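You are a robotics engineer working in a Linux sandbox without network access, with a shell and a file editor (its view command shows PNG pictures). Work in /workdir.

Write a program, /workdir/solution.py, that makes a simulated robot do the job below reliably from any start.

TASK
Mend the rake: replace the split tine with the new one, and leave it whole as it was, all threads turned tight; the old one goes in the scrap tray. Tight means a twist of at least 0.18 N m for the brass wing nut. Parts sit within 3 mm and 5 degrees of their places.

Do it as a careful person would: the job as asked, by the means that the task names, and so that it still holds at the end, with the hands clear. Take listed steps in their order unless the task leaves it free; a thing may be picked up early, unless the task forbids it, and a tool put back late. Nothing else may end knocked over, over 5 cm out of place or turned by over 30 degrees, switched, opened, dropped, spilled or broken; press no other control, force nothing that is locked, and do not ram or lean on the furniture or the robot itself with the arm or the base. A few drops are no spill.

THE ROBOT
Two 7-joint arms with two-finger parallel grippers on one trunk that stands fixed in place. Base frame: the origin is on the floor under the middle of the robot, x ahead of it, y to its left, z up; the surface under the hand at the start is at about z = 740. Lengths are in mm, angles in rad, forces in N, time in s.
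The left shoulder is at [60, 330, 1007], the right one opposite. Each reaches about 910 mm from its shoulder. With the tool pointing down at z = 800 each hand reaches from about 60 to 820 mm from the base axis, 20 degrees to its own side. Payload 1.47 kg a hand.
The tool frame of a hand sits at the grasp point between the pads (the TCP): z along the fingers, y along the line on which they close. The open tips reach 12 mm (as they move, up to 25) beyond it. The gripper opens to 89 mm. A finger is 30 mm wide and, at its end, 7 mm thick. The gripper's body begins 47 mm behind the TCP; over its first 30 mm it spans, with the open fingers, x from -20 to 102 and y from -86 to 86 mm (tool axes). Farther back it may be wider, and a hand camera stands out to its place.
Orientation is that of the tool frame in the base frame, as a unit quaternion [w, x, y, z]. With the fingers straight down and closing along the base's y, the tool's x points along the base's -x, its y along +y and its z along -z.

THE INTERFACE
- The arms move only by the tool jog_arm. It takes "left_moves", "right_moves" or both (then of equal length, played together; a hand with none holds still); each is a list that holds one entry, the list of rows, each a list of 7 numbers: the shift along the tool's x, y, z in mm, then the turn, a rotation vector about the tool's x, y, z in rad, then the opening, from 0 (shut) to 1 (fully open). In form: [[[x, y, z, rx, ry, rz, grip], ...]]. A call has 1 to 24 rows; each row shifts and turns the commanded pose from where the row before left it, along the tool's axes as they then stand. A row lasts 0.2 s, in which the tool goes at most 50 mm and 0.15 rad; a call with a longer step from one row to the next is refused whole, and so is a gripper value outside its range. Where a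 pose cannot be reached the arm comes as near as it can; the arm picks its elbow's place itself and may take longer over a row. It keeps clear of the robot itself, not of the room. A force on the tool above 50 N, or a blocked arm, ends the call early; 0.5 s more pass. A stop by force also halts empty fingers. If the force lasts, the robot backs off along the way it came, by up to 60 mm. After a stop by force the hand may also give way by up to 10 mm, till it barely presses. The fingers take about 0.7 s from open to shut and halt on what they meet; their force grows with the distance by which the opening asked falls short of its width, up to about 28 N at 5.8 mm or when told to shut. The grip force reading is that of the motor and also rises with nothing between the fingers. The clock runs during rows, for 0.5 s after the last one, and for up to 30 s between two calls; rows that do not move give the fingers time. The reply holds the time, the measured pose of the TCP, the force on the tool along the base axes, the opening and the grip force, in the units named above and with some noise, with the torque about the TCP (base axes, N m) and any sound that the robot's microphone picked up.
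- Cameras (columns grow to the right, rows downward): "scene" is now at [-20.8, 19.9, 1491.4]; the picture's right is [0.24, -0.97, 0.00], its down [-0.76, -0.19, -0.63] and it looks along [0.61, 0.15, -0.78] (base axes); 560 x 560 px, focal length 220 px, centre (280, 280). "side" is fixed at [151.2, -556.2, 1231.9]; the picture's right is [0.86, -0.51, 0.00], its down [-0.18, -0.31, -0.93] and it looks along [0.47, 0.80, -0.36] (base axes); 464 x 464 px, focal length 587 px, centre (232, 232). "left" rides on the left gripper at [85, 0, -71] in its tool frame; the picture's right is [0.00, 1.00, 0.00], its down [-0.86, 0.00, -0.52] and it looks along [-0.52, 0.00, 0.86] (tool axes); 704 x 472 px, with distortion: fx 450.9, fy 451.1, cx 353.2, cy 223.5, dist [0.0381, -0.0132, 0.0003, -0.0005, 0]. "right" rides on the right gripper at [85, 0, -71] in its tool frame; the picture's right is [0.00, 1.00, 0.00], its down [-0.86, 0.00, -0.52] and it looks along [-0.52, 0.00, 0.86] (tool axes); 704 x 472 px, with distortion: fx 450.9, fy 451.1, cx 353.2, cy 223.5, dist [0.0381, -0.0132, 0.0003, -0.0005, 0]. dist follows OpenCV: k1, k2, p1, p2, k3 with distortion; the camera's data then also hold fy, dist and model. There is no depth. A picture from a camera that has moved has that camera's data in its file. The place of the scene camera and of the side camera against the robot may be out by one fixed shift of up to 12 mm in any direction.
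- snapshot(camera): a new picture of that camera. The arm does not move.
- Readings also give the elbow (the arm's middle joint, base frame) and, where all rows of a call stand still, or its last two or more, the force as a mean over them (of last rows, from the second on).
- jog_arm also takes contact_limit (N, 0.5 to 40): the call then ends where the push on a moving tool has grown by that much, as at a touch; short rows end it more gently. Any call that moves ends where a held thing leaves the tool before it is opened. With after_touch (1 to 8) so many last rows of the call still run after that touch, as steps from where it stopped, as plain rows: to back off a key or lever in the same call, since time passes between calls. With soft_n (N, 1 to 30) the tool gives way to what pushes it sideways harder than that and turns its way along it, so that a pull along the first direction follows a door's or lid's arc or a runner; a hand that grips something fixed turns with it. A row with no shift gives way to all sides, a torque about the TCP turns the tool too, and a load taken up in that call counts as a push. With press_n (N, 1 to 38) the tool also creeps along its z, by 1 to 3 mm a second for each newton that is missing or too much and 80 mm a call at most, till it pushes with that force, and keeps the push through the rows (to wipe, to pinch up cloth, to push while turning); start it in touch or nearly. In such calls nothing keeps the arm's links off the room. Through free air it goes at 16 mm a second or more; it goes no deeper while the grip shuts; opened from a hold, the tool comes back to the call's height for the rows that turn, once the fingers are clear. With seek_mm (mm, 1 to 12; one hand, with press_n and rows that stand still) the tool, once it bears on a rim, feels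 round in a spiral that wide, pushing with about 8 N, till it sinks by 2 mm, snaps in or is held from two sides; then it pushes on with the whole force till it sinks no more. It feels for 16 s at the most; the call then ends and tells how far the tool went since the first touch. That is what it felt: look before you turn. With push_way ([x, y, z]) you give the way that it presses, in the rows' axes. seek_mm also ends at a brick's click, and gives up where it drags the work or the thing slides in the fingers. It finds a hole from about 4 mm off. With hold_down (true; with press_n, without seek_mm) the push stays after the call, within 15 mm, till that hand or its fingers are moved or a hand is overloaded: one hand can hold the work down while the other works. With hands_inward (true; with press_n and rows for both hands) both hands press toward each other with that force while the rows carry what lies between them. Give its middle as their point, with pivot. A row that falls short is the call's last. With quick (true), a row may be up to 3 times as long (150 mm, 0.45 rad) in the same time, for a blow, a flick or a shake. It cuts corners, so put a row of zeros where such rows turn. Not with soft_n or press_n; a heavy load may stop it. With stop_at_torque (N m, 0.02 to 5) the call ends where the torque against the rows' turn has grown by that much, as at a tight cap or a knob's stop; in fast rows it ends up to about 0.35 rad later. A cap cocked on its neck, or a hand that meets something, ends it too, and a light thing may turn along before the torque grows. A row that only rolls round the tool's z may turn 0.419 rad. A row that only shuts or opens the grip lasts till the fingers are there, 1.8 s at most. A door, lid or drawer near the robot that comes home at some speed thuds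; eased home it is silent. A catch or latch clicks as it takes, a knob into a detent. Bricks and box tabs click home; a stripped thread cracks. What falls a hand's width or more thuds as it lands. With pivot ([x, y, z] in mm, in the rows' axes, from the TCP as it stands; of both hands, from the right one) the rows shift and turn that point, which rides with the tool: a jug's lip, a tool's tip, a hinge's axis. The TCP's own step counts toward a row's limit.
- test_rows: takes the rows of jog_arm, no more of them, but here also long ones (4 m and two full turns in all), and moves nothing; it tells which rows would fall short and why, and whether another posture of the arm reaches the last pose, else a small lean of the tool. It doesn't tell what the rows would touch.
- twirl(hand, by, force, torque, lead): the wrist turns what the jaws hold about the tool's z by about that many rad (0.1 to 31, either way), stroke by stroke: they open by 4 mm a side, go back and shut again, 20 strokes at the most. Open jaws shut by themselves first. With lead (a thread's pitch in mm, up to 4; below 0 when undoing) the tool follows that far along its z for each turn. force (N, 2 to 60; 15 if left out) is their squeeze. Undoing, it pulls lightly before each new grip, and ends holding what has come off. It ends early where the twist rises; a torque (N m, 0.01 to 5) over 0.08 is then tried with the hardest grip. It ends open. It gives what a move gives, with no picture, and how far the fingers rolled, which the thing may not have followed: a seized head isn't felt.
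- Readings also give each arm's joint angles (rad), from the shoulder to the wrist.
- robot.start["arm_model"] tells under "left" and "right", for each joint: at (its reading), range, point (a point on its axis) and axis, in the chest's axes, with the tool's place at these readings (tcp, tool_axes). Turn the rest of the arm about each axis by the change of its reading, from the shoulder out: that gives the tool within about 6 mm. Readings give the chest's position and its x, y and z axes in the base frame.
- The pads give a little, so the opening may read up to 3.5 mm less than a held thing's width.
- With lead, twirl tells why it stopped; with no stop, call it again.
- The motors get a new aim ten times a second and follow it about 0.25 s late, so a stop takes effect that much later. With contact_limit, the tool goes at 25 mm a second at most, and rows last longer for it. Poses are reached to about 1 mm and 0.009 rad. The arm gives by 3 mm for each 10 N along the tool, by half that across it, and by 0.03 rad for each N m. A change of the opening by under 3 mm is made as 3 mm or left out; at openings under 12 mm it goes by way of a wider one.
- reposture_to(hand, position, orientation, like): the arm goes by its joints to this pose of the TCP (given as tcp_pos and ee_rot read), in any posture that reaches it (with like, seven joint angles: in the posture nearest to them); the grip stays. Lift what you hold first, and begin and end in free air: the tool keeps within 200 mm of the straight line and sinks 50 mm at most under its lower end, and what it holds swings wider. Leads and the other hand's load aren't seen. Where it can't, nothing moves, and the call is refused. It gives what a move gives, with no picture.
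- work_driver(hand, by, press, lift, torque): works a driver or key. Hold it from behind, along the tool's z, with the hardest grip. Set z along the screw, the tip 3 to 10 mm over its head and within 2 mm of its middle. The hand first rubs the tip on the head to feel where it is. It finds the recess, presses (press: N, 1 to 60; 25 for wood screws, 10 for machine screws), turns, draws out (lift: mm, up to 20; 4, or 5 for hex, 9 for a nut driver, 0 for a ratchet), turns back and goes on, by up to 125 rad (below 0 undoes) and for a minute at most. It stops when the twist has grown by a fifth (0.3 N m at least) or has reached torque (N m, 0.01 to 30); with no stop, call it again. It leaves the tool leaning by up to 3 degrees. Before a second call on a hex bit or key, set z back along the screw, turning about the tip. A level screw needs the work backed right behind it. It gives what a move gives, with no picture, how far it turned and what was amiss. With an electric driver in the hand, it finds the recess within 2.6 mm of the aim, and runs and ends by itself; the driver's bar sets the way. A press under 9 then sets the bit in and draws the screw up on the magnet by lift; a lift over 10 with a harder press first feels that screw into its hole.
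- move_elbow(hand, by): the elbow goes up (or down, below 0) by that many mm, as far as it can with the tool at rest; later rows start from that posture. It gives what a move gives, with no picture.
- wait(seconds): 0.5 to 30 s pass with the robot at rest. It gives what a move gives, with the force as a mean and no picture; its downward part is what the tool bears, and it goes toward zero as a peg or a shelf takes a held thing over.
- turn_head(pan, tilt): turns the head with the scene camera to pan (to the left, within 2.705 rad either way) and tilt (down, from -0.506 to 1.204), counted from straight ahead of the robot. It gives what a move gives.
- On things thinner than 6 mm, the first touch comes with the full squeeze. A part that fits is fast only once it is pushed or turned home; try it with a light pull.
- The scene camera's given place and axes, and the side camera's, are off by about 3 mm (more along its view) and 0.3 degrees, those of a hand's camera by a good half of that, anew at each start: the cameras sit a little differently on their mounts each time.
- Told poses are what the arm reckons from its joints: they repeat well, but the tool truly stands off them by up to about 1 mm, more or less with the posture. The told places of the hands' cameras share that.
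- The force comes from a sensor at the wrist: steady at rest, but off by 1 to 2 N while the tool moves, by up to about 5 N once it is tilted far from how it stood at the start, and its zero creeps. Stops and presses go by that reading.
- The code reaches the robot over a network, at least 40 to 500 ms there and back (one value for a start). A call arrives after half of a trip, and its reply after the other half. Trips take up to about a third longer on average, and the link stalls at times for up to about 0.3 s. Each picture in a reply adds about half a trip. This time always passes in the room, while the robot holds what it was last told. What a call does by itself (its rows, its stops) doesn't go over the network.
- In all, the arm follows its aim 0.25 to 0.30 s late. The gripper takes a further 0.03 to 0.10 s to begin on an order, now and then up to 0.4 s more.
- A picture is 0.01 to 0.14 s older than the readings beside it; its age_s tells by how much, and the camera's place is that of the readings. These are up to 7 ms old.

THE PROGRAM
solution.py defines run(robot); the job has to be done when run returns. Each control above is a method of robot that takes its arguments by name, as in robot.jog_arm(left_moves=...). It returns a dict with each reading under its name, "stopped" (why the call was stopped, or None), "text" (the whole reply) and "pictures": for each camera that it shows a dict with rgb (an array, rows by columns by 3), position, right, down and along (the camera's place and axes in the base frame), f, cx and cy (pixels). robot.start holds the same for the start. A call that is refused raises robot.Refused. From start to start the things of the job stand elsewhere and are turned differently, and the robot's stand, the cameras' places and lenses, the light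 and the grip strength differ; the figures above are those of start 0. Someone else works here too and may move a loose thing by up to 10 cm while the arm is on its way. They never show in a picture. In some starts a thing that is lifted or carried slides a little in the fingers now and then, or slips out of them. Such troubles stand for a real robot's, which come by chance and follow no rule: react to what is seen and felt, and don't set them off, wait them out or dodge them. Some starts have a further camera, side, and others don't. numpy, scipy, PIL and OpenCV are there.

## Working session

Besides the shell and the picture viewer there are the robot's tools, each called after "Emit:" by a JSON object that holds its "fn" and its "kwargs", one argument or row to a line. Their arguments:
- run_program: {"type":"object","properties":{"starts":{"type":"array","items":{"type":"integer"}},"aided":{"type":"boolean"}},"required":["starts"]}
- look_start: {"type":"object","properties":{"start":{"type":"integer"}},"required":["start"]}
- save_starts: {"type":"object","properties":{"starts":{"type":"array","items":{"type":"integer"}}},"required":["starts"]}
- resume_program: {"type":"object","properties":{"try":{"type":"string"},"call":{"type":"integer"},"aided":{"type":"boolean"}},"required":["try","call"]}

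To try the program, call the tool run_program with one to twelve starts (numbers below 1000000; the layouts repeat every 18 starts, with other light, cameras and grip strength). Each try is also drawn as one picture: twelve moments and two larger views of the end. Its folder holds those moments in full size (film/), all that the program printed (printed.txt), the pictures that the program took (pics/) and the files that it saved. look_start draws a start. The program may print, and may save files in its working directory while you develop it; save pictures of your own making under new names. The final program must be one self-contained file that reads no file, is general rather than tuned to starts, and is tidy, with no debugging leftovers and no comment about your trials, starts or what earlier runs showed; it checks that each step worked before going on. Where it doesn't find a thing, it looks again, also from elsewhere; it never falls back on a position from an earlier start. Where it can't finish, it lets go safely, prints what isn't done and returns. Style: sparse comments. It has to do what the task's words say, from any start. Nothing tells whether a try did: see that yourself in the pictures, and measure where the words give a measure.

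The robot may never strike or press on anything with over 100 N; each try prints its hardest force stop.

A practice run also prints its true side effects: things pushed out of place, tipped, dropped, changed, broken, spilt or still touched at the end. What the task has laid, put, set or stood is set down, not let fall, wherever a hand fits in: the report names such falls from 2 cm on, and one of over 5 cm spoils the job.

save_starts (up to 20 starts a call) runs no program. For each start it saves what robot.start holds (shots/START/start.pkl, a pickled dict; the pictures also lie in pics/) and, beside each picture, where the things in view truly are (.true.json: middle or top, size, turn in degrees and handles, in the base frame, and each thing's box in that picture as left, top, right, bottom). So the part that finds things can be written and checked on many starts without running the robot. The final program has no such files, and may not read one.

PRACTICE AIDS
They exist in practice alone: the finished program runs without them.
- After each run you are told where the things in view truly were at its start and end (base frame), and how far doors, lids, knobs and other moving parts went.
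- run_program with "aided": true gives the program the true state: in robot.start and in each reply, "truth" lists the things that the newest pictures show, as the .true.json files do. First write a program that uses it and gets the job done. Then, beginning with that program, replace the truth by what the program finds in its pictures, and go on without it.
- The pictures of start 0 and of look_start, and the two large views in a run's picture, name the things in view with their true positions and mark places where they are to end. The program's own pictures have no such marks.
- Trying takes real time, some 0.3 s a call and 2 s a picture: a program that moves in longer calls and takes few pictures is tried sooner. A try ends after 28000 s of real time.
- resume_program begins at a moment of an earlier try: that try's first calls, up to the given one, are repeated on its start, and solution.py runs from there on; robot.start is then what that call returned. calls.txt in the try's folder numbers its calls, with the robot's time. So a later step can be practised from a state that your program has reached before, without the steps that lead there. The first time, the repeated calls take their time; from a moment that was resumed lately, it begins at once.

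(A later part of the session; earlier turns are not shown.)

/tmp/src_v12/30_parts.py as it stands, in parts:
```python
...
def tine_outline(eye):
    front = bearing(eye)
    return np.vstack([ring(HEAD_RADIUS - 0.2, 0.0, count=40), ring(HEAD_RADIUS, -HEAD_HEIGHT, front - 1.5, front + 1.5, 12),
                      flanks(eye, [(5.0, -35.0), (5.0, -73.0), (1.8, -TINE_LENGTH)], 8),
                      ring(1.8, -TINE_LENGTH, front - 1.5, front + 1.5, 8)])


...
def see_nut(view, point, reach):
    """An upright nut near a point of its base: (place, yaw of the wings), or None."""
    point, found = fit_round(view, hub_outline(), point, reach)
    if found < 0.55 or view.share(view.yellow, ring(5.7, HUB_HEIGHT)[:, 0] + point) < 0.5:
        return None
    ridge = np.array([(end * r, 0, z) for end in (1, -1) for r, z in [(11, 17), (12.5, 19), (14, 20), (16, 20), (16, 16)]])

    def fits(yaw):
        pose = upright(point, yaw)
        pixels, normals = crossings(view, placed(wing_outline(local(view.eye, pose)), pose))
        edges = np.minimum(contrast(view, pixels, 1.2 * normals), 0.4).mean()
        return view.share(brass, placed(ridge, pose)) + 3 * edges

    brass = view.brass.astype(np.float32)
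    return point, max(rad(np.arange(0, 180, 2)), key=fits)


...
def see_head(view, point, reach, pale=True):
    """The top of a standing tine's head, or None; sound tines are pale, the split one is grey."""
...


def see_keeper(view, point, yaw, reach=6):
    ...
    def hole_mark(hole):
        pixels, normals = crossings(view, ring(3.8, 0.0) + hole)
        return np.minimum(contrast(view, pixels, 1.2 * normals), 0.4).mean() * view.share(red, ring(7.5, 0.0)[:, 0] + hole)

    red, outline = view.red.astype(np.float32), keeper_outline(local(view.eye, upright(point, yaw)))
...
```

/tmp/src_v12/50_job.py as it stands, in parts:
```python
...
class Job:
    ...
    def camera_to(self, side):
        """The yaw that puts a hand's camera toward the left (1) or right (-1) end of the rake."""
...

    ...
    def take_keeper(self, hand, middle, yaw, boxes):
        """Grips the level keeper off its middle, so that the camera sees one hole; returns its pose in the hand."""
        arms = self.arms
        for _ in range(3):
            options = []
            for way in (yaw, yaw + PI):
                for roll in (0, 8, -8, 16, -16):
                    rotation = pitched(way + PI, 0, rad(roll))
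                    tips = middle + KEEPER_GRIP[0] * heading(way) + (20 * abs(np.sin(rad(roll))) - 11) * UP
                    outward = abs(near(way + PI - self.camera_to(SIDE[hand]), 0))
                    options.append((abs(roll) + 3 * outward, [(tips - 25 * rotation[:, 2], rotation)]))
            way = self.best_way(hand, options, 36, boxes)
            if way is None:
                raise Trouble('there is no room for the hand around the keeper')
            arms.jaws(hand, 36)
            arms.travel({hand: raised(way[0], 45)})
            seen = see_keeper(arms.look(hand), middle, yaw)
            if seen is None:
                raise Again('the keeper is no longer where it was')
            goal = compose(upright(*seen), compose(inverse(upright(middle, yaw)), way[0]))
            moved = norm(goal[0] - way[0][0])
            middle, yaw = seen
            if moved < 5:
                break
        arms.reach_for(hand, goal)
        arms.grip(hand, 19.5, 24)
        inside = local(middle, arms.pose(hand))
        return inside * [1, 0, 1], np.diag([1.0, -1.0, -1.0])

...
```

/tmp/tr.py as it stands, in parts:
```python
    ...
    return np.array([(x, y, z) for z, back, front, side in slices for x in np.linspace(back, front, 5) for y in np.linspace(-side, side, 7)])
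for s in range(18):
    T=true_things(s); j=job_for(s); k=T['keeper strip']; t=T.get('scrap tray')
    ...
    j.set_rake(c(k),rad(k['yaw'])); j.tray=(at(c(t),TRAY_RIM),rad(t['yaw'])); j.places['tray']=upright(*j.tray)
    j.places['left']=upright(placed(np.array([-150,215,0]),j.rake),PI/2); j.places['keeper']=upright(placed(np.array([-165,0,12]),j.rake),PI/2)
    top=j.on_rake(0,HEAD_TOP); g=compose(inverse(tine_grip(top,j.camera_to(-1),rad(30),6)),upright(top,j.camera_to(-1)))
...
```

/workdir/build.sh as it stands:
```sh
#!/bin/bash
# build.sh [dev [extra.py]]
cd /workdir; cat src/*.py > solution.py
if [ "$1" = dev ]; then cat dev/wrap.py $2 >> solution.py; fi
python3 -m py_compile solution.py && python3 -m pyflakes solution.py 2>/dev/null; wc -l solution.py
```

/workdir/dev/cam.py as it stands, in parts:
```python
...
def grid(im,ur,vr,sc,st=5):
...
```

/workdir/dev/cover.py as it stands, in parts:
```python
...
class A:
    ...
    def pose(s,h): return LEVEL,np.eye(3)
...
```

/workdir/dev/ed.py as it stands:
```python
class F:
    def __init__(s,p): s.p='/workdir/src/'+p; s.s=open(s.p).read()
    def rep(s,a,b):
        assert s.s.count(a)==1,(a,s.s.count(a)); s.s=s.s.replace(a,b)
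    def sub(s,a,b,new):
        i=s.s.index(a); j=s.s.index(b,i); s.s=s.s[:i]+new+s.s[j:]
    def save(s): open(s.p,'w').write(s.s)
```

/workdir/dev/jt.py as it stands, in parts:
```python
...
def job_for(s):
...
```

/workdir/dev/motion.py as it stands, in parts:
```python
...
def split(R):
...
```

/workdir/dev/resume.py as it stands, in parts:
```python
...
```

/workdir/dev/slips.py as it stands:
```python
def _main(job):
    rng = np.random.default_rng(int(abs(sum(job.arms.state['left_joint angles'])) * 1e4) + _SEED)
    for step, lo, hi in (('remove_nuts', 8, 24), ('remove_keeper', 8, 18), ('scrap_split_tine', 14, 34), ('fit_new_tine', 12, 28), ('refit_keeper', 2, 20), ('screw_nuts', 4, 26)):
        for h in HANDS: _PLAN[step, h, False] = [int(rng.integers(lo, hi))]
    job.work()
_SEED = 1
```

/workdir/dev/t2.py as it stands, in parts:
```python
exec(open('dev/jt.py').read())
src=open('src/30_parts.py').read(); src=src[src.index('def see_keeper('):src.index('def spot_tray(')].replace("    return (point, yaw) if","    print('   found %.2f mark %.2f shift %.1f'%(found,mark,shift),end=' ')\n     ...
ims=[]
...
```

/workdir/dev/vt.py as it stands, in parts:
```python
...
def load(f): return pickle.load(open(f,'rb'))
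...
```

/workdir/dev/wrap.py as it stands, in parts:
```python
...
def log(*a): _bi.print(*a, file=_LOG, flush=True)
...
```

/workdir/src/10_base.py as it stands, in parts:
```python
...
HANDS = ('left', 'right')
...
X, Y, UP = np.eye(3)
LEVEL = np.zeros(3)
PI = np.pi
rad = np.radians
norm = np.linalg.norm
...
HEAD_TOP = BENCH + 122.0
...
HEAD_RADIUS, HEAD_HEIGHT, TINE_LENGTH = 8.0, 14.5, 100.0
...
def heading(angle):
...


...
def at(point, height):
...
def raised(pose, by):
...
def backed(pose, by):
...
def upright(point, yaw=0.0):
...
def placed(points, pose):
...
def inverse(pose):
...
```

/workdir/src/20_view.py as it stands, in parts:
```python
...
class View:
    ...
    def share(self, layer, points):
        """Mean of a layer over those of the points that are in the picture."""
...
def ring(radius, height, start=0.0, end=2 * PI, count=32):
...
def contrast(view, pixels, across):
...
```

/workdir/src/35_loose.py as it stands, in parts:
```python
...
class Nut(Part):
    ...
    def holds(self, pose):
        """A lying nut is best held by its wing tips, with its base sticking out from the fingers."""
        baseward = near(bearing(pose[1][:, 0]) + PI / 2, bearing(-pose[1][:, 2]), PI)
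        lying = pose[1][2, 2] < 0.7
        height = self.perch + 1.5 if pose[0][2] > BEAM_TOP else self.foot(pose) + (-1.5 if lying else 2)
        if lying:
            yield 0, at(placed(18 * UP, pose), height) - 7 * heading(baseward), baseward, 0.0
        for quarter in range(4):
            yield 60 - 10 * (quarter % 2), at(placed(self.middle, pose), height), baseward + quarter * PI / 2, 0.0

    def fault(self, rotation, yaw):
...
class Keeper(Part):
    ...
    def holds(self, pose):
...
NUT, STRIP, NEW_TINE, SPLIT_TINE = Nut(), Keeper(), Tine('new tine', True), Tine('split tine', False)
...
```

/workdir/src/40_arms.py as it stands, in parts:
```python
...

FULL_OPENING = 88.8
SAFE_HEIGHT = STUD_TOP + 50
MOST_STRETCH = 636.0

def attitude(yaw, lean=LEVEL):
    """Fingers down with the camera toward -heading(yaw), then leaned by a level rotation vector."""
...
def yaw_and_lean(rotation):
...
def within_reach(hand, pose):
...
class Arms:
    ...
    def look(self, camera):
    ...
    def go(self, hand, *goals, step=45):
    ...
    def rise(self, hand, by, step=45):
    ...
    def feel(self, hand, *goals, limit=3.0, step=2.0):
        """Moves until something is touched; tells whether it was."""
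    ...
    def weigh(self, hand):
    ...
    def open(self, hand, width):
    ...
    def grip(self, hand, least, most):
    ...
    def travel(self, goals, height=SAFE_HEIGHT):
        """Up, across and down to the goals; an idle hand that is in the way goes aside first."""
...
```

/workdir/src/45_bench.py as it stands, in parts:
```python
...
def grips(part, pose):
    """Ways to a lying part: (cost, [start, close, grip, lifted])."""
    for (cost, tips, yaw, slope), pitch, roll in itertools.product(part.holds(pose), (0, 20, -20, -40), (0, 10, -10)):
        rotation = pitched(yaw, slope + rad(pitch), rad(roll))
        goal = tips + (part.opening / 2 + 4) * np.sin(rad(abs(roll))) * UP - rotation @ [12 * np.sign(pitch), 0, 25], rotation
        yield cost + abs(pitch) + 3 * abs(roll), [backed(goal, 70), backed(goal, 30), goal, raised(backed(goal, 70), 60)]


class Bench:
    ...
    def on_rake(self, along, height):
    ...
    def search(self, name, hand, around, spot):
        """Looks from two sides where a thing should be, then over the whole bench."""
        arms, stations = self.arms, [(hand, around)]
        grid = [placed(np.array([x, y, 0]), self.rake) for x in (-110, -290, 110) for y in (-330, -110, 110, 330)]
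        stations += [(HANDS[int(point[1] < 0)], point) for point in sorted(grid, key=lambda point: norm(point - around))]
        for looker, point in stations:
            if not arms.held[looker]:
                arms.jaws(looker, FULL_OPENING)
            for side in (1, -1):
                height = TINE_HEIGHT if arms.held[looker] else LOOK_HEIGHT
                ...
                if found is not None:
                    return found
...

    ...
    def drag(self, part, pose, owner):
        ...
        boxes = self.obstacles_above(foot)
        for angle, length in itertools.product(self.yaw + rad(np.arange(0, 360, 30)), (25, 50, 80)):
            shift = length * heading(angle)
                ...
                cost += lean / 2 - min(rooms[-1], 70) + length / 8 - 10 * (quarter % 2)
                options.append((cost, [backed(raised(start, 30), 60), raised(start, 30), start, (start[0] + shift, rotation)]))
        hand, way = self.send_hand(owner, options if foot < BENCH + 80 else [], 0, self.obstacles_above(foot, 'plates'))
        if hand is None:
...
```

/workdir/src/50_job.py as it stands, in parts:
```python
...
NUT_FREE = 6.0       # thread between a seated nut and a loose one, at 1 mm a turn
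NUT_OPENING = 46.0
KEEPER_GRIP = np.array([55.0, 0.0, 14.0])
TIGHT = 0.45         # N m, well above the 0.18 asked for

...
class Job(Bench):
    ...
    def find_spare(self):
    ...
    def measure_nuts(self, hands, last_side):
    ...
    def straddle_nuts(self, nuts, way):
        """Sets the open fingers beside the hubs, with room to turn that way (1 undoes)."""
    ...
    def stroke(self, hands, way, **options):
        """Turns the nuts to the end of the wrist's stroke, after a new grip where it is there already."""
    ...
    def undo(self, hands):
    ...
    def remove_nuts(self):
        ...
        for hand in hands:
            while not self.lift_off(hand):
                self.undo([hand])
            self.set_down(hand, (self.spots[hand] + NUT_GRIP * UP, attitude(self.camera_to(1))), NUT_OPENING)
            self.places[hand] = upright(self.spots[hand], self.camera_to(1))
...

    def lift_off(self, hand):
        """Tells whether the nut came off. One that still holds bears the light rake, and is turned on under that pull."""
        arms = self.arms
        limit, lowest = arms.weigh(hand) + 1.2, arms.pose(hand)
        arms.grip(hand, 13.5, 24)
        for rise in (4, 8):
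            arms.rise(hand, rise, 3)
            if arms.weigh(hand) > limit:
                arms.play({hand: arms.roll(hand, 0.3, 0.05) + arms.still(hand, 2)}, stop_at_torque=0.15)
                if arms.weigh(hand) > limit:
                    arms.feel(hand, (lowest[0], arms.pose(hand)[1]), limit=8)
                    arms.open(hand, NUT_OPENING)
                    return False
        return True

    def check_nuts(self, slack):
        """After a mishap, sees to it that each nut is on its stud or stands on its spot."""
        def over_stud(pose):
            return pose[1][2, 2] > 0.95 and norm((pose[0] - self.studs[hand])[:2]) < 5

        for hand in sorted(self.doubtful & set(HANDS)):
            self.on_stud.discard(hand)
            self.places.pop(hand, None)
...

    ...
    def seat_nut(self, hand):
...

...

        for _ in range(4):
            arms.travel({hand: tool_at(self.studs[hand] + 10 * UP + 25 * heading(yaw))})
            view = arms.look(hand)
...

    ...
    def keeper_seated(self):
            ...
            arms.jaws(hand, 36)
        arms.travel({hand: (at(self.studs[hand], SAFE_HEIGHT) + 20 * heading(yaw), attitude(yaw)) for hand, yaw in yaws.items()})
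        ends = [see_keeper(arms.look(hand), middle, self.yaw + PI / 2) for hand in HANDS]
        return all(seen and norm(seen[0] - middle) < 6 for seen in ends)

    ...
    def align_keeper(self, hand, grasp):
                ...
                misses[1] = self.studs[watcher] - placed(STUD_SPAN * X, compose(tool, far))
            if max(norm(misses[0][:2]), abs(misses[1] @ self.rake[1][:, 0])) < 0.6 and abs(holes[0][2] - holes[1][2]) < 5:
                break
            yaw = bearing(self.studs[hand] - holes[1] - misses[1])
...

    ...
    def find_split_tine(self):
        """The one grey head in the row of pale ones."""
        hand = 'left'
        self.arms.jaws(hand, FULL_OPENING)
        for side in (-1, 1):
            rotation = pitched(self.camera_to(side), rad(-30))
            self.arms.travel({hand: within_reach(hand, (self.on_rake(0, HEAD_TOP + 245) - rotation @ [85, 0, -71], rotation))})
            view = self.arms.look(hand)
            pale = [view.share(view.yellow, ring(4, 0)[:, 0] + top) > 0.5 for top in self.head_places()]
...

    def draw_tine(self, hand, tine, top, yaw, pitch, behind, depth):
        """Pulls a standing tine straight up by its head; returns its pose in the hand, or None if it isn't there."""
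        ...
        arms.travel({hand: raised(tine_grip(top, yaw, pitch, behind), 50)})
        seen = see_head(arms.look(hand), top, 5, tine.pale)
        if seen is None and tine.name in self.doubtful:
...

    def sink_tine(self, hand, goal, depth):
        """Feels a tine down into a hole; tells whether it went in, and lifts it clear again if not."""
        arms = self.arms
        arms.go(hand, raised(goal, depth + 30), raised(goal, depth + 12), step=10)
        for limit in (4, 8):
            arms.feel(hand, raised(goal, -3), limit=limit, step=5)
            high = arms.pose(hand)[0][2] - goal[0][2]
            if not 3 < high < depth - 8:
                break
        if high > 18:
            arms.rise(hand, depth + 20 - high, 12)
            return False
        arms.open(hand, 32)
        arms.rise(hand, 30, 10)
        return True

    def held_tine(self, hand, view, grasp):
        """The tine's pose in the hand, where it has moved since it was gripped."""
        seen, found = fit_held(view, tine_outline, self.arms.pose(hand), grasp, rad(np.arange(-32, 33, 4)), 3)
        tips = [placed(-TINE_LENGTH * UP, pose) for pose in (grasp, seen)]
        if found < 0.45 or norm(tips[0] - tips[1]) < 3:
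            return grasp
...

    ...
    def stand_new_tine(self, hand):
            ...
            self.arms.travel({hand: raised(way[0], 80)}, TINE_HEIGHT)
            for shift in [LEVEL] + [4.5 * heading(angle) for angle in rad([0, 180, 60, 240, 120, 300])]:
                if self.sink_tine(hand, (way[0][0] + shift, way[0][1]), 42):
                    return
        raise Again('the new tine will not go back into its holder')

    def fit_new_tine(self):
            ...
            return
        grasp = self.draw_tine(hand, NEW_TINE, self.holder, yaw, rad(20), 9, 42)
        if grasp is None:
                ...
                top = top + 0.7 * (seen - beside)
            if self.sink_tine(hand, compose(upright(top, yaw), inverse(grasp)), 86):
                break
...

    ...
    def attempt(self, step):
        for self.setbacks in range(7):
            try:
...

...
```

```bash
cd /workdir && cat > /tmp/e.py <<'E'
exec(open('/workdir/dev/ed.py').read())
f=F('45_bench.py')
f.rep("""    for (cost, tips, yaw, slope), pitch, roll in itertools.product(part.holds(pose), (0, 20, -20, -40), (0, 10, -10)):
""","""    leans = itertools.product((0, 10, -10, 20, -20, -40), (0, 10, -10))
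    for (cost, tips, yaw, slope), (pitch, roll) in itertools.product(part.holds(pose), leans):
""")
f.rep("(25, 50, 80))","(25, 50, 80, 120))")
f.save()
f=F('35_loose.py')
f.rep("""        for quarter in range(4):
            yield 60 - 10 * (quarter % 2), at(placed(self.middle, pose), height), baseward + quarter * PI / 2, 0.0
""","""        for angle in range(0, 360, 15):
            cost = {90: 50, 0: 60}.get(angle % 180, 90)
            yield cost, at(placed(self.middle, pose), height), baseward + rad(angle), 0.0
""")
f.save()
E
python3 /tmp/e.py; time python3 dev/cover.py v; python3 /tmp/t.py | cut -c1-120 | tail -30 | sed -n '1,5p;16,20p'; python3 - <<'E'
s=open('/tmp/tr.py').read()
i=s.index('for s in range(18):'); k=s.index("    j.places['left']")
s=s[:i]+'''seen=set()
for f in sorted(glob.glob('/workdir/runs/*/state_*find_spare.pk')):
    s=int(f.split('start')[1].split('/')[0])%18
    if s in seen: continue
    seen.add(s); st,_=pickle.load(open(f,'rb')); j=job_for(s); j.__dict__.update(st); t={'yaw':np.degrees(j.tray[1])}
'''+s[k:]
open('/tmp/tr2.py','w').write(s)
E
python3 /tmp/tr2.py | cut -c1-130
```

```text
0 {'pick': 87, 'drag': 6, 'none': 7}
    620,-120:51,-133/250 670,80:83,-121/309 670,130:101,-119/323s 670,-120:67,-107/231 570,130:52,-37/120 670,130:56,-54/257s 620,130:66,-91/132s
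1 {'pick': 87, 'drag': 10, 'none': 3}
    620,80:59,44/246 620,-20:58,65/103 670,-120:115,60/54s
2 {'pick': 82, 'drag': 15, 'none': 3}
    670,-70:246,21/88s 670,-120:95,62/160s 620,-70:61,84/287s
3 {'pick': 85, 'drag': 12, 'none': 3}
    670,80:119,-79/256 670,130:73,-88/257 620,-20:-8,-199/357
4 {'pick': 80, 'drag': 20, 'none': 0}
    
nut [  10. -182.    0.]   there is no room for a hand around the nut 1.2s
nut [  10. -182.    0.]   there is no room for a hand around the nut 1.5s
nut [  10. -182.    0.]   there is no room for a hand around the nut 1.5s
nut [  10. -182.    0.]   right yaw 90 lean [ 0. -0.] tips [  -3. -191.    8.] shift [-120.    0.    0.] 1.3s
nut [  10. -182.    0.]   right yaw 180 lean [ -0. -50.] tips [  -7. -182.    8.] shift [-120.    0.    0.] 1.3s
nut [  10. -182.    0.]   there is no room for a hand around the nut 1.2s
nut [  10. -182.    0.]   there is no room for a hand around the nut 1.6s
nut [  10. -182.    0.]   there is no room for a hand around the nut 1.6s
nut [  10. -182.    0.]   right yaw 90 lean [ 0. -0.] tips [  -3. -191.    8.] shift [-120.    0.    0.] 1.4s
nut [  10. -182.    0.]   right yaw 180 lean [ -0. -50.] tips [  -7. -182.    8.] shift [-120.    0.    0.] 1.4s
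 4 [ -9. 334.]   102 | yaw  282 lean [ 0. -0.] room(new) 146 tray 5 | yaw  282 lean [ 0. -0.] room(new) 146 tray 5
 7 [ 31. 328.]    63 | yaw  243 lean [ 0. -0.] room(new) 147 tray 5 | yaw  243 lean [ 0. -0.] room(new) 147 tray 5
11 [125. 327.]    51 | yaw   51 lean [ 0. -0.] room(new) 34 tray 5 | yaw   51 lean [ 0. -0.] room(new) 34 tray 5
14 [ 91. 207.]   115 | yaw  295 lean [ 0. -0.] room(new) 43 tray 5 | yaw  295 lean [ 0. -0.] room(new) 43 tray 5
 5 [ 55. 278.]    80 | yaw  260 lean [ 0. -0.] room(new) 107 tray 5 | yaw  260 lean [ 0. -0.] room(new) 107 tray 5
 8 [-118.  292.]   120 | yaw  300 lean [ 0. -0.] room(new) 71 tray 5 | yaw  300 lean [ 0. -0.] room(new) 71 tray 5
13 [-15. 321.]   110 | yaw  290 lean [ 0. -0.] room(new) 124 tray 5 | yaw  290 lean [ 0. -0.] room(new) 124 tray 5
 0 [ 94. 207.]   116 | yaw  116 lean [ 0. -0.] room(new) 20 tray 5 | yaw  116 lean [ 0. -0.] room(new) 20 tray 5
real	1m4.691s
user	2m6.525s
sys	0m0.104s
```

```bash
cd /workdir && cat > /tmp/e.py <<'E'
exec(open('/workdir/dev/ed.py').read())
f=F('45_bench.py')
f.rep("""        goal = tips + (part.opening / 2 + 4) * np.sin(rad(abs(roll))) * UP - rotation @ [12 * np.sign(pitch), 0, 25], rotation
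""","""        corner = [np.clip(0.6 * pitch, -12, 12), 0, 25]
        goal = tips + (part.opening / 2 + 4) * np.sin(rad(abs(roll))) * UP - rotation @ corner, rotation
""")
f.save()
f=F('35_loose.py')
f.rep("""        for angle in range(0, 360, 15):
            cost = {90: 50, 0: 60}.get(angle % 180, 90)
            yield cost, at(placed(self.middle, pose), height), baseward + rad(angle), 0.0
""","""        for angle, shy in itertools.product(range(0, 360, 15), (0, 9)):
            cost, yaw = {90: 50, 0: 60}.get(angle % 180, 90) + 4 * shy, baseward + rad(angle)
            yield cost, at(placed(self.middle, pose), height + shy) - shy * heading(yaw), yaw, 0.0
""")
f.save()
E
python3 /tmp/e.py; python3 /tmp/t.py | cut -c1-120 | tail -30 | sed -n '1,5p;11,20p';  time python3 dev/cover.py v; awk '/^[0-9]+ /{n=$1} n>388' runs/018_start404/log.txt | grep -E "^ +T .*nut|locate ->|drag ->|pick_up ->" | cut -c1-130 | uniq | head -20
```

```text
nut [  10. -182.    0.]   right yaw 90 lean [ 0. -0.] tips [  10. -191.   11.] shift [  0.   0. 130.] 0.3s
nut [  10. -182.    0.]   right yaw 90 lean [10. -0.] tips [  10. -185.    9.] shift [  0. -12. 129.] 0.7s
nut [  10. -182.    0.]   right yaw 90 lean [10.  0.] tips [  10. -185.    9.] shift [  0. -12. 129.] 0.7s
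nut [  10. -182.    0.]   right yaw 90 lean [ 0. -0.] tips [  -3. -191.    8.] shift [-120.    0.    0.] 1.9s
nut [  10. -182.    0.]   right yaw 90 lean [10. -0.] tips [  10. -185.    9.] shift [  0. -12. 129.] 0.7s
nut [  10. -182.    0.]   right yaw 90 lean [ 0. -0.] tips [  10. -191.   11.] shift [  0.   0. 130.] 0.3s
nut [  10. -182.    0.]   right yaw 90 lean [10. -0.] tips [  10. -185.    9.] shift [  0. -12. 129.] 0.8s
nut [  10. -182.    0.]   right yaw 90 lean [10.  0.] tips [  10. -185.    9.] shift [  0. -12. 129.] 0.8s
nut [  10. -182.    0.]   right yaw 90 lean [ 0. -0.] tips [  -3. -191.    8.] shift [-120.    0.    0.] 1.9s
nut [  10. -182.    0.]   right yaw 90 lean [10. -0.] tips [  10. -185.    9.] shift [  0. -12. 129.] 0.8s
nut [  10. -182.    0.]   right yaw 90 lean [10.  0.] tips [  10. -185.   12.] shift [  0. -12. 129.] 0.5s
nut [  10. -182.    0.]   right yaw 90 lean [10. -0.] tips [  10. -185.    9.] shift [  0. -12. 129.] 0.8s
nut [  10. -182.    0.]   right yaw 90 lean [10.  0.] tips [  10. -185.    9.] shift [  0. -12. 129.] 0.8s
nut [  10. -182.    0.]   right yaw 90 lean [ 0. -0.] tips [  -3. -191.    8.] shift [-120.    0.    0.] 2.1s
nut [  10. -182.    0.]   right yaw 90 lean [10. -0.] tips [  10. -185.    9.] shift [  0. -12. 129.] 0.8s
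0 {'pick': 92, 'drag': 4, 'none': 4}
    670,80:83,-121/309 670,130:101,-119/323s 570,130:52,-37/120 670,130:56,-54/257s
1 {'pick': 93, 'drag': 4, 'none': 3}
    620,80:59,44/246 620,-20:58,65/103 670,-120:115,60/54s
2 {'pick': 81, 'drag': 16, 'none': 3}
    670,-70:246,21/88s 670,-120:95,62/160s 620,-70:61,84/287s
3 {'pick': 85, 'drag': 12, 'none': 3}
    670,80:119,-79/256 670,130:73,-88/257 620,-20:-8,-199/357
4 {'pick': 80, 'drag': 20, 'none': 0}
    
       T brass wing nut [471.0, -236.0, 750.0] 89.0 0 [740.0, 761.0]
       locate -> <[625.53  73.18 874.  ] z=[0.0, 0.0, 1.0] x=[-0.043, -0.999, 0.0]>
       pick_up -> (left, <[-0.32 -0.03 26.1 ] z=[0.0, 0.003, -1.0] x=[-1.0, 0.001, -0.0]>)
       T brass wing nut [391.0, 194.0, 750.0] -94.0 0 [740.0, 761.0]
       T brass wing nut [471.0, -236.0, 750.0] 89.0 0 [740.0, 761.0]
       T brass wing nut [391.0, 194.0, 750.0] -94.0 0 [740.0, 761.0]
       T brass wing nut [471.0, -236.0, 750.0] 89.0 0 [740.0, 761.0]
       T brass wing nut [391.0, 194.0, 750.0] -94.0 0 [740.0, 761.0]
       T brass wing nut [471.0, -236.0, 750.0] 89.0 0 [740.0, 761.0]
       T brass wing nut [391.0, 194.0, 750.0] -94.0 0 [740.0, 761.0]
       T brass wing nut [471.0, -236.0, 750.0] 89.0 0 [740.0, 761.0]
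       T brass wing nut [391.0, 194.0, 750.0] -94.0 0 [740.0, 761.0]
       T brass wing nut [471.0, -236.0, 750.0] 89.0 0 [740.0, 761.0]
       T brass wing nut [391.0, 194.0, 750.0] -94.0 0 [740.0, 761.0]
       T brass wing nut [471.0, -236.0, 750.0] 89.0 0 [740.0, 761.0]
       T brass wing nut [391.0, 194.0, 750.0] -94.0 0 [740.0, 761.0]
       T brass wing nut [471.0, -236.0, 750.0] 89.0 0 [740.0, 761.0]
       T brass wing nut [391.0, 194.0, 750.0] -94.0 0 [740.0, 761.0]
       T brass wing nut [471.0, -236.0, 750.0] 89.0 0 [740.0, 761.0]
       T brass wing nut [391.0, 194.0, 750.0] -94.0 0 [740.0, 761.0]
real	1m10.493s
user	2m18.725s
sys	0m0.089s
```

```bash
cd /workdir && cat > /tmp/e.py <<'E'
exec(open('/workdir/dev/ed.py').read())
f=F('50_job.py')
f.sub("    def sink_tine(","    def held_tine(",'''    def sink_tine(self, hand, goal, depth):
        """Feels for a hole with a tine's point, sinks the tine and lets go; tells whether it could."""
        def push(limit, *goals):
            arms.feel(hand, *goals, raised(goal, -3), limit=limit, step=5)
            return arms.pose(hand)[0][2] - goal[0][2]

        arms, yaw = self.arms, yaw_and_lean(goal[1])[0]
        for shift in [LEVEL] + [4.5 * heading(yaw + angle) for angle in rad([0, 180, 60, 240, 120, 300])]:
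            over = goal[0] + shift, goal[1]
            arms.go(hand, raised(over, depth + 12), step=10)
            high = push(4, raised(over, depth - 14))
            if 3 < high < depth - 8:
                high = push(8)
            if high < 18:
                arms.open(hand, 32)
                arms.rise(hand, 30, 10)
                return True
            arms.rise(hand, depth + 14 - high, 12)
        return False

''')
f.rep("""            for shift in [LEVEL] + [4.5 * heading(angle) for angle in rad([0, 180, 60, 240, 120, 300])]:
                if self.sink_tine(hand, (way[0][0] + shift, way[0][1]), 42):
                    return
""","""            if self.sink_tine(hand, way[0], 42):
                return
""")
f.rep("""        for _ in range(4):
            top, beside""","""        for _ in range(3):
            top, beside""")
f.rep("see_head(arms.look(hand), top, 5, tine.pale)","see_head(arms.look(hand), top, 11 if tine is NEW_TINE else 5, tine.pale)")
f.rep("for self.setbacks in range(7)","for self.setbacks in range(10)")
f.save()
E
python3 /tmp/e.py
cat > /tmp/x2.py <<'E'
def _main(job):
    arms = job.arms; h = 'right'
    job.on_stud = {h}; job.doubtful = {h}; job.places['left'] = upright(job.spots['left'], job.camera_to(1))
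    arms.opening.update(left=46, right=30)
    job.straddle_nuts(job.measure_nuts([h], -1), -1)
    log('thread', job.thread)
    for _ in range(2): log('in', job.stroke([h], -1, stop_at_torque=0.4), job.thread)
    for _ in range(3):
        ok = job.stroke([h], 1, stop_at_torque=0.5); log('out', ok, job.thread)
        if not ok or job.thread[h] > NUT_FREE + 0.45: break
    arms.open(h, NUT_OPENING)
    log('lift', job.lift_off(h))
E
python3 dev/resume.py 018_start409 remove_nuts "" /tmp/x2.py; sed -n 94,99p runs/018_start409/calls.txt | cut -c1-150
```

```text
1883 solution.py
resume at call 20
94 212.6 s jog_arm
95 213.9 s jog_arm
96 215.2 s jog_arm
97 218.8 s jog_arm
98 218.9 s snapshot
99 222.9 s jog_arm
```

Emit:
{"fn": "resume_program", "kwargs": {
  "try": "runs/018_start409",
  "call": 96,
  "aided": true
}}

```text
start 409: the program ran to its end; ended at 261 s after 18 calls; force stops 0; side effects: rake nut is still touched; picture: runs/020_start409/film.png
truly, at the start (base frame, mm): tine middle [620.0, 64.0, 812.0], turned -90.0 degrees; tine middle [620.0, 36.0, 812.0], turned -90.0 degrees; tine middle [620.0, 8.0, 812.0], turned -90.0 degrees; tine middle [620.0, -20.0, 812.0], turned -90.0 degrees; tine middle [620.0, -270.0, 798.0], turned -90.0 degrees; tine middle [620.0, -76.0, 812.0], turned -90.0 degrees; tine middle [620.0, -104.0, 812.0], turned -90.0 degrees; keeper strip middle [620.0, -20.0, 868.0], turned -90.0 degrees; brass wing nut middle [620.0, 92.0, 884.0], turned -90.0 degrees; brass wing nut middle [620.0, -132.0, 884.0], turned -90.0 degrees; split tine middle [620.0, -48.0, 812.0], turned -90.0 degrees; rake scrap top [606.0, 299.0, 744.0], turned -70.0 degrees; scrap tray middle [606.0, 299.0, 752.0],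 turned -70.0 degrees; olive rake middle [734.0, -20.0, 853.0], turned -90.0 degrees
truly, at the end (base frame, mm): tine middle [620.0, 65.0, 812.0], turned -90.0 degrees; tine middle [620.0, 36.0, 812.0], turned -90.0 degrees; tine middle [620.0, 9.0, 812.0], turned -90.0 degrees; tine middle [620.0, -19.0, 812.0], turned -90.0 degrees; tine middle [620.0, -270.0, 798.0], turned -90.0 degrees; tine middle [620.0, -75.0, 812.0], turned -90.0 degrees; tine middle [620.0, -103.0, 812.0], turned -90.0 degrees; keeper strip middle [621.0, -19.0, 868.0], turned -90.0 degrees; brass wing nut middle [470.0, 194.0, 750.0], turned 90.0 degrees; brass wing nut middle [621.0, -131.0, 902.0], turned 89.0 degrees; split tine middle [620.0, -47.0, 812.0], turned -90.0 degrees; rake scrap top [606.0, 299.0, 744.0], turned -70.0 degrees; olive rake middle [735.0, -19.0, 853.0], turned -90.0 degrees; scrap tray middle [606.0, 299.0, 752.0], turned -70.0 degrees
time 260.9 calls 38
```

```bash
cd /workdir && cat runs/020_start409/log.txt | dev/fl 170 | grep -v "snap\|see_nut" | sed 's/ j=.*//' | tail -22
```

```text
 triangulate -> ([621.1 -131.41 892.37] [0. 0. 0.])
25 straddle_nuts.travel t=225.8 r p=[621.0 -131.4 932.1] y=224.0 F=[-0.2 0.3 -0.1] T=0.0 w=46.0
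26 straddle_nuts t=227.6 r p=[620.6 -131.2 906.1] y=224.0 F=[0.0 0.2 -0.4] T=0.02 w=46.0
thread {'right': np.float64(5.87397044586919)}
27 stroke t=230.5 r p=[620.6 -131.4 905.8] y=90.2 F=[-0.4 0.4 -0.1] T=0.02 w=16.8
in True {'right': np.float64(5.501784846769687)}
28 stroke t=236.3 r p=[620.4 -132.1 905.7] y=89.5 F=[-1.5 -2.4 0.9] T=0.04 w=16.8
in True {'right': np.float64(5.001509277011783)}
29 stroke t=239.2 r p=[620.0 -131.0 906.1] y=270.3 F=[-0.6 -0.4 0.2] T=0.02 w=16.8
out True {'right': np.float64(5.503034603436648)}
30 stroke t=245.0 r p=[620.9 -131.3 906.6] y=270.3 F=[-0.4 0.4 0.0] T=0.01 w=16.8
out True {'right': np.float64(6.002308809633062)}
31 stroke t=251.1 r p=[620.8 -131.1 907.1] y=270.0 F=[-0.2 0.4 -0.3] T=0.01 w=16.8
out True {'right': np.float64(6.5015830158294765)}
32 open t=252.2 r p=[620.9 -131.0 907.1] y=270.0 F=[-0.2 0.5 -0.2] T=0.01 w=45.5
33 lift_off.weigh t=253.5 r p=[620.9 -131.0 907.0] y=270.0 F=[-0.3 0.5 -0.2] T=0.01 w=45.5
34 lift_off._gripped.grip t=255.0 r p=[620.9 -131.0 907.0] y=270.0 F=[-0.3 0.6 -0.1] T=0.01 w=16.8
35 lift_off.rise.go t=256.5 r p=[620.6 -131.1 911.2] y=270.0 F=[-0.1 0.3 -0.4] T=0.0 w=16.8
36 lift_off.weigh t=257.9 r p=[620.6 -131.1 911.1] y=270.0 F=[-0.3 0.1 -0.4] T=0.0 w=16.8
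37 lift_off.rise.go t=259.6 r p=[620.7 -131.4 919.1] y=270.0 F=[-0.2 0.4 -0.6] T=0.0 w=16.8
38 lift_off.weigh t=260.9 r p=[620.7 -131.4 919.0] y=270.0 F=[-0.1 0.4 -0.6] T=-0.01 w=16.8
lift True
```

```bash
cd /workdir && cat > /tmp/e.py <<'E'
exec(open('/workdir/dev/ed.py').read())
f=F('50_job.py')
f.rep("""            while not self.lift_off(hand):
                self.undo([hand])
""","""            while not self.lift_off(hand):
                self.free_nut(hand)
""")
f.sub("    def lift_off(","    def check_nuts(",'''    def lift_off(self, hand):
        """Tells whether the nut came off; one that still holds bears the light rake."""
        arms = self.arms
        limit, lowest = arms.weigh(hand) + 1.2, arms.pose(hand)
        arms.grip(hand, 13.5, 24)
        for rise in (4, 8):
            arms.rise(hand, rise, 3)
            if arms.weigh(hand) > limit:
                arms.feel(hand, lowest, limit=8)
                arms.open(hand, NUT_OPENING)
                return False
        return True

    def free_nut(self, hand):
        """A nut that sticks at the end of the thread comes free once it is turned in and out again."""
        for _ in range(2):
            self.stroke([hand], -1, stop_at_torque=0.4)
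        for _ in range(3):
            self.undo([hand])
        self.arms.open(hand, NUT_OPENING)

''')
f.save()
E
python3 /tmp/e.py; awk 'length>120' src/*.py | cut -c1-60; ./build.sh dev
```

```text
    return np.vstack([ring(HEAD_RADIUS - 0.2, 0.0, count=40)
    ridge = np.array([(end * r, 0, z) for end in (1, -1) for
        return np.minimum(contrast(view, pixels, 1.2 * norma
        yield cost + abs(pitch) + 3 * abs(roll), [backed(goa
        stations += [(HANDS[int(point[1] < 0)], point) for p
                options.append((cost, [backed(raised(start, 
        arms.travel({hand: (at(self.studs[hand], SAFE_HEIGHT
            if max(norm(misses[0][:2]), abs(misses[1] @ self
            self.arms.travel({hand: within_reach(hand, (self
        grasp = self.draw_tine(hand, SPLIT_TINE, self.on_rak
1867 solution.py
```

```bash
cd /workdir && cat > /tmp/e.py <<'E'
exec(open('/workdir/dev/ed.py').read())
f=F('30_parts.py')
f.rep("""    return np.vstack([ring(HEAD_RADIUS - 0.2, 0.0, count=40), ring(HEAD_RADIUS, -HEAD_HEIGHT, front - 1.5, front + 1.5, 12),
""","""    return np.vstack([ring(HEAD_RADIUS - 0.2, 0.0, count=40),
                      ring(HEAD_RADIUS, -HEAD_HEIGHT, front - 1.5, front + 1.5, 12),
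""")
f.rep("""    ridge = np.array([(end * r, 0, z) for end in (1, -1) for r, z in [(11, 17), (12.5, 19), (14, 20), (16, 20), (16, 16)]])
""","""    ridge = np.array([(end * r, 0, z) for end in (1, -1)
                      for r, z in [(11, 17), (12.5, 19), (14, 20), (16, 20), (16, 16)]])
""")
f.rep("""        return np.minimum(contrast(view, pixels, 1.2 * normals), 0.4).mean() * view.share(red, ring(7.5, 0.0)[:, 0] + hole)
""","""        edges = np.minimum(contrast(view, pixels, 1.2 * normals), 0.4).mean()
        return edges * view.share(red, ring(7.5, 0.0)[:, 0] + hole)
""")
f.save()
f=F('45_bench.py')
f.rep("""        yield cost + abs(pitch) + 3 * abs(roll), [backed(goal, 70), backed(goal, 30), goal, raised(backed(goal, 70), 60)]
""","""        start = backed(goal, 70)
        yield cost + abs(pitch) + 3 * abs(roll), [start, backed(goal, 30), goal, raised(start, 60)]
""")
f.rep("""        stations += [(HANDS[int(point[1] < 0)], point) for point in sorted(grid, key=lambda point: norm(point - around))]
""","""        grid.sort(key=lambda point: norm(point - around))
        stations += [(HANDS[int(point[1] < 0)], point) for point in grid]
""")
f.rep("""                options.append((cost, [backed(raised(start, 30), 60), raised(start, 30), start, (start[0] + shift, rotation)]))
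""","""                above = raised(start, 30)
                options.append((cost, [backed(above, 60), above, start, (start[0] + shift, rotation)]))
""")
f.save()
f=F('50_job.py')
f.rep("""        arms.travel({hand: (at(self.studs[hand], SAFE_HEIGHT) + 20 * heading(yaw), attitude(yaw)) for hand, yaw in yaws.items()})
""","""        arms.travel({hand: (at(self.studs[hand], SAFE_HEIGHT) + 20 * heading(yaw), attitude(yaw))
                     for hand, yaw in yaws.items()})
""")
f.rep("""            if max(norm(misses[0][:2]), abs(misses[1] @ self.rake[1][:, 0])) < 0.6 and abs(holes[0][2] - holes[1][2]) < 5:
""","""            level = abs(holes[0][2] - holes[1][2]) < 5
            if level and max(norm(misses[0][:2]), abs(misses[1] @ self.rake[1][:, 0])) < 0.6:
""")
f.rep("""            self.arms.travel({hand: within_reach(hand, (self.on_rake(0, HEAD_TOP + 245) - rotation @ [85, 0, -71], rotation))})
""","""            point = self.on_rake(0, HEAD_TOP + 245) - rotation @ CAMERA
            self.arms.travel({hand: within_reach(hand, (point, rotation))})
""")
f.rep("""        hand = 'left'
        grasp = self.draw_tine(hand, SPLIT_TINE, self.on_rake(self.socket, HEAD_TOP), self.camera_to(-1), rad(30), 6, 86)
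""","""        hand, top = 'left', self.on_rake(self.socket, HEAD_TOP)
        grasp = self.draw_tine(hand, SPLIT_TINE, top, self.camera_to(-1), rad(30), 6, SOCKET_DEPTH)
""")
f.rep("self.sink_tine(hand, way[0], 42)","self.sink_tine(hand, way[0], HOLDER_DEPTH)")
f.rep("rad(20), 9, 42)","rad(20), 9, HOLDER_DEPTH)")
f.rep("inverse(grasp)), 86)","inverse(grasp)), SOCKET_DEPTH)")
f.rep("""TIGHT = 0.45 ""","""SOCKET_DEPTH, HOLDER_DEPTH = 86.0, 42.0
TIGHT = 0.45 """)
f.save()
f=F('40_arms.py')
f.rep("FULL_OPENING = 88.8\n","FULL_OPENING = 88.8\nCAMERA = np.array([85.0, 0.0, -71.0])\n")
f.save()
E
python3 /tmp/e.py; awk 'length>120' src/*.py | cut -c1-60; sed -i 's/_SEED = 1/_SEED = 2/' dev/slips.py; ./build.sh dev dev/slips.py
```

```text
1884 solution.py
```

Emit:
{"fn": "run_program", "kwargs": {
  "starts": [420,423,429,431],
  "aided": true
}}

```text
start 420: the program ran to its end; ended at 1097 s after 531 calls; force stops 0; side effects: rake tine split was dropped, not set down; picture: runs/021_start420/film.png
truly, at the start (base frame, mm): tine middle [620.0, 114.0, 812.0], turned -90.0 degrees; tine middle [620.0, 86.0, 812.0], turned -90.0 degrees; tine middle [620.0, 58.0, 812.0], turned -90.0 degrees; tine middle [620.0, 30.0, 812.0], turned -90.0 degrees; tine middle [620.0, -220.0, 798.0], turned -90.0 degrees; tine middle [620.0, -26.0, 812.0], turned -90.0 degrees; tine middle [620.0, -54.0, 812.0], turned -90.0 degrees; keeper strip middle [620.0, 30.0, 868.0], turned -90.0 degrees; brass wing nut middle [620.0, 142.0, 884.0], turned -90.0 degrees; brass wing nut middle [620.0, -82.0, 884.0], turned -90.0 degrees; split tine middle [620.0, 2.0, 812.0], turned -90.0 degrees; rake scrap top [717.0, 344.0, 744.0], turned -74.0 degrees; olive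 rake middle [734.0, 30.0, 853.0], turned -90.0 degrees
truly, at the end (base frame, mm): tine middle [621.0, 115.0, 812.0], turned -91.0 degrees; tine middle [620.0, 87.0, 812.0], turned -91.0 degrees; tine middle [620.0, 59.0, 812.0], turned -90.0 degrees; tine middle [620.0, 31.0, 812.0], turned -91.0 degrees; tine middle [620.0, 3.0, 812.0], turned -103.0 degrees; tine middle [619.0, -25.0, 812.0], turned -91.0 degrees; tine middle [619.0, -53.0, 812.0], turned -92.0 degrees; keeper strip middle [620.0, 30.0, 868.0], turned -90.0 degrees; brass wing nut middle [621.0, 143.0, 884.0], turned 24.0 degrees; brass wing nut middle [619.0, -81.0, 884.0], turned -128.0 degrees; split tine middle [718.0, 342.0, 750.0], turned -162.0 degrees; rake scrap top [715.0, 348.0, 744.0], turned -73.0 degrees; scrap tray middle [715.0, 348.0, 752.0], turned -73.0 degrees
Setback: a part slipped out of the left hand.
Setback: a part slipped out of the right hand.
Setback: a part slipped out of the left hand.
Setback: a part slipped out of the left hand.
Setback: a part slipped out of the right hand.
Setback: a part slipped out of the left hand.
Setback: a part slipped out of the left hand.
Setback: a part slipped out of the right hand.
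The left nut is tight at 0.63 N m.
The right nut is tight at 0.91 N m.
The rake is mended.
time 1096.9 calls 531

start 423: the program ran to its end; ended at 3008 s after 1430 calls; force stops 0; side effects: rake tine split was dropped, not set down; picture: runs/021_start423/film.png
truly, at the start (base frame, mm): tine middle [570.0, 64.0, 812.0], turned -90.0 degrees; tine middle [570.0, 36.0, 812.0], turned -90.0 degrees; tine middle [570.0, 8.0, 812.0], turned -90.0 degrees; tine middle [570.0, -20.0, 812.0], turned -90.0 degrees; tine middle [570.0, -270.0, 798.0], turned -90.0 degrees; tine middle [570.0, -76.0, 812.0], turned -90.0 degrees; tine middle [570.0, -104.0, 812.0], turned -90.0 degrees; keeper strip middle [570.0, -20.0, 868.0], turned -90.0 degrees; brass wing nut middle [570.0, 92.0, 884.0], turned -90.0 degrees; brass wing nut middle [570.0, -132.0, 884.0], turned -90.0 degrees; split tine middle [570.0, -48.0, 812.0], turned -90.0 degrees; rake scrap top [560.0, 291.0, 744.0], turned -60.0 degrees; olive rake middle [684.0, -20.0, 853.0], turned -90.0 degrees
truly, at the end (base frame, mm): tine middle [570.0, 63.0, 812.0], turned -90.0 degrees; tine middle [569.0, 35.0, 812.0], turned -90.0 degrees; tine middle [569.0, 7.0, 812.0], turned -90.0 degrees; tine middle [569.0, -21.0, 812.0], turned -90.0 degrees; tine middle [570.0, -270.0, 798.0], turned -90.0 degrees; tine middle [569.0, -77.0, 812.0], turned -90.0 degrees; tine middle [569.0, -105.0, 812.0], turned -90.0 degrees; keeper strip middle [430.0, -22.0, 746.0], turned -91.0 degrees; brass wing nut middle [421.0, 194.0, 750.0], turned -179.0 degrees; brass wing nut middle [420.0, -235.0, 750.0], turned -85.0 degrees; split tine middle [549.0, -80.0, 755.0], turned -43.0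 degrees; rake scrap top [560.0, 291.0, 744.0], turned -60.0 degrees; scrap tray middle [560.0, 291.0, 752.0], turned -60.0 degrees; olive rake middle [683.0, -21.0, 853.0], turned -90.0 degrees
Setback: a part slipped out of the left hand.
Setback: a part slipped out of the left hand.
Setback: a part slipped out of the right hand.
Setback: a part slipped out of the right hand.
Setback: a part slipped out of the left hand.
Setback: the split tine is nowhere to be seen.
Setback: the split tine is nowhere to be seen.
Setback: the split tine is nowhere to be seen.
Setback: the split tine is nowhere to be seen.
Setback: the split tine is nowhere to be seen.
Setback: the split tine is nowhere to be seen.
Setback: the split tine is nowhere to be seen.
Setback: the split tine is nowhere to be seen.
Setback: the split tine is nowhere to be seen.
Not done: put the split tine in the tray; fit the new tine; put the keeper back; screw the nuts tight.
time 3007.3 calls 1430

start 429: the program ran to its end; ended at 909 s after 417 calls; force stops 0; side effects: none; picture: runs/021_start429/film.png
truly, at the start (base frame, mm): tine middle [570.0, 114.0, 812.0], turned -90.0 degrees; tine middle [570.0, 86.0, 812.0], turned -90.0 degrees; tine middle [570.0, 58.0, 812.0], turned -90.0 degrees; tine middle [570.0, 30.0, 812.0], turned -90.0 degrees; tine middle [570.0, -220.0, 798.0], turned -90.0 degrees; tine middle [570.0, -26.0, 812.0], turned -90.0 degrees; tine middle [570.0, -54.0, 812.0], turned -90.0 degrees; keeper strip middle [570.0, 30.0, 868.0], turned -90.0 degrees; brass wing nut middle [570.0, 142.0, 884.0], turned -90.0 degrees; brass wing nut middle [570.0, -82.0, 884.0], turned -90.0 degrees; split tine middle [570.0, 2.0, 812.0], turned -90.0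 degrees; rake scrap top [477.0, 339.0, 744.0], turned -118.0 degrees; olive rake middle [684.0, 30.0, 853.0], turned -90.0 degrees; scrap tray middle [477.0, 339.0, 752.0], turned -118.0 degrees
truly, at the end (base frame, mm): tine middle [570.0, 114.0, 812.0], turned -90.0 degrees; tine middle [570.0, 86.0, 812.0], turned -90.0 degrees; tine middle [570.0, 58.0, 812.0], turned -91.0 degrees; tine middle [570.0, 30.0, 812.0], turned -91.0 degrees; tine middle [569.0, 2.0, 812.0], turned -123.0 degrees; tine middle [569.0, -26.0, 812.0], turned -90.0 degrees; tine middle [570.0, -54.0, 812.0], turned -90.0 degrees; keeper strip middle [570.0, 30.0, 868.0], turned -90.0 degrees; brass wing nut middle [571.0, 142.0, 884.0], turned -127.0 degrees; brass wing nut middle [569.0, -82.0, 884.0], turned 53.0 degrees; split tine middle [479.0, 338.0, 750.0], turned -27.0 degrees; rake scrap top [477.0, 339.0, 744.0], turned -118.0 degrees; scrap tray middle [477.0, 339.0, 752.0], turned -118.0 degrees; olive rake middle [684.0, 30.0, 853.0], turned -90.0 degrees
Setback: a part slipped out of the left hand.
Setback: a part slipped out of the right hand.
Setback: a part slipped out of the left hand.
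Setback: a part slipped out of the left hand.
Setback: a part slipped out of the right hand.
Setback: a part slipped out of the left hand.
Setback: a part slipped out of the left hand.
Setback: a part slipped out of the right hand.
The left nut is tight at 0.46 N m.
The right nut is tight at 0.93 N m.
The rake is mended.
time 909.3 calls 417

start 431: the program ran to its end; ended at 969 s after 476 calls; force stops 0; side effects: none; picture: runs/021_start431/film.png
truly, at the start (base frame, mm): tine middle [570.0, -36.0, 812.0], turned -90.0 degrees; tine middle [570.0, -64.0, 812.0], turned -90.0 degrees; tine middle [570.0, -92.0, 812.0], turned -90.0 degrees; tine middle [570.0, -120.0, 812.0], turned -90.0 degrees; tine middle [570.0, -370.0, 798.0], turned -90.0 degrees; tine middle [570.0, -176.0, 812.0], turned -90.0 degrees; tine middle [570.0, -204.0, 812.0], turned -90.0 degrees; keeper strip middle [570.0, -120.0, 868.0], turned -90.0 degrees; brass wing nut middle [570.0, -8.0, 884.0], turned -90.0 degrees; brass wing nut middle [570.0, -232.0, 884.0], turned -90.0 degrees; split tine middle [570.0, -148.0, 812.0], turned -90.0 degrees; rake scrap top [641.0, 172.0, 744.0], turned -62.0 degrees; olive rake middle [684.0, -120.0, 853.0], turned -90.0 degrees
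truly, at the end (base frame, mm): tine middle [571.0, -36.0, 812.0], turned -100.0 degrees; tine middle [571.0, -63.0, 812.0], turned -91.0 degrees; tine middle [570.0, -91.0, 812.0], turned -91.0 degrees; tine middle [570.0, -119.0, 812.0], turned -91.0 degrees; tine middle [570.0, -148.0, 812.0], turned -102.0 degrees; tine middle [569.0, -175.0, 812.0], turned -90.0 degrees; tine middle [569.0, -203.0, 812.0], turned -90.0 degrees; keeper strip middle [571.0, -119.0, 868.0], turned -90.0 degrees; brass wing nut middle [571.0, -7.0, 884.0], turned 27.0 degrees; brass wing nut middle [569.0, -231.0, 884.0], turned 55.0 degrees; split tine middle [642.0, 172.0, 750.0], turned -145.0 degrees; rake scrap top [641.0, 172.0, 744.0], turned -62.0 degrees; olive rake middle [684.0, -120.0, 853.0], turned -90.0 degrees; scrap tray middle [641.0, 172.0, 752.0], turned -62.0 degrees
Setback: a part slipped out of the left hand.
Setback: a part slipped out of the right hand.
Setback: a part slipped out of the right hand.
Setback: a part slipped out of the left hand.
Setback: a part slipped out of the right hand.
Setback: a part slipped out of the right hand.
Setback: a part slipped out of the left hand.
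Setback: a part slipped out of the right hand.
The left nut is tight at 0.53 N m.
The right nut is tight at 0.75 N m.
The rake is mended.
time 968.8 calls 476
```

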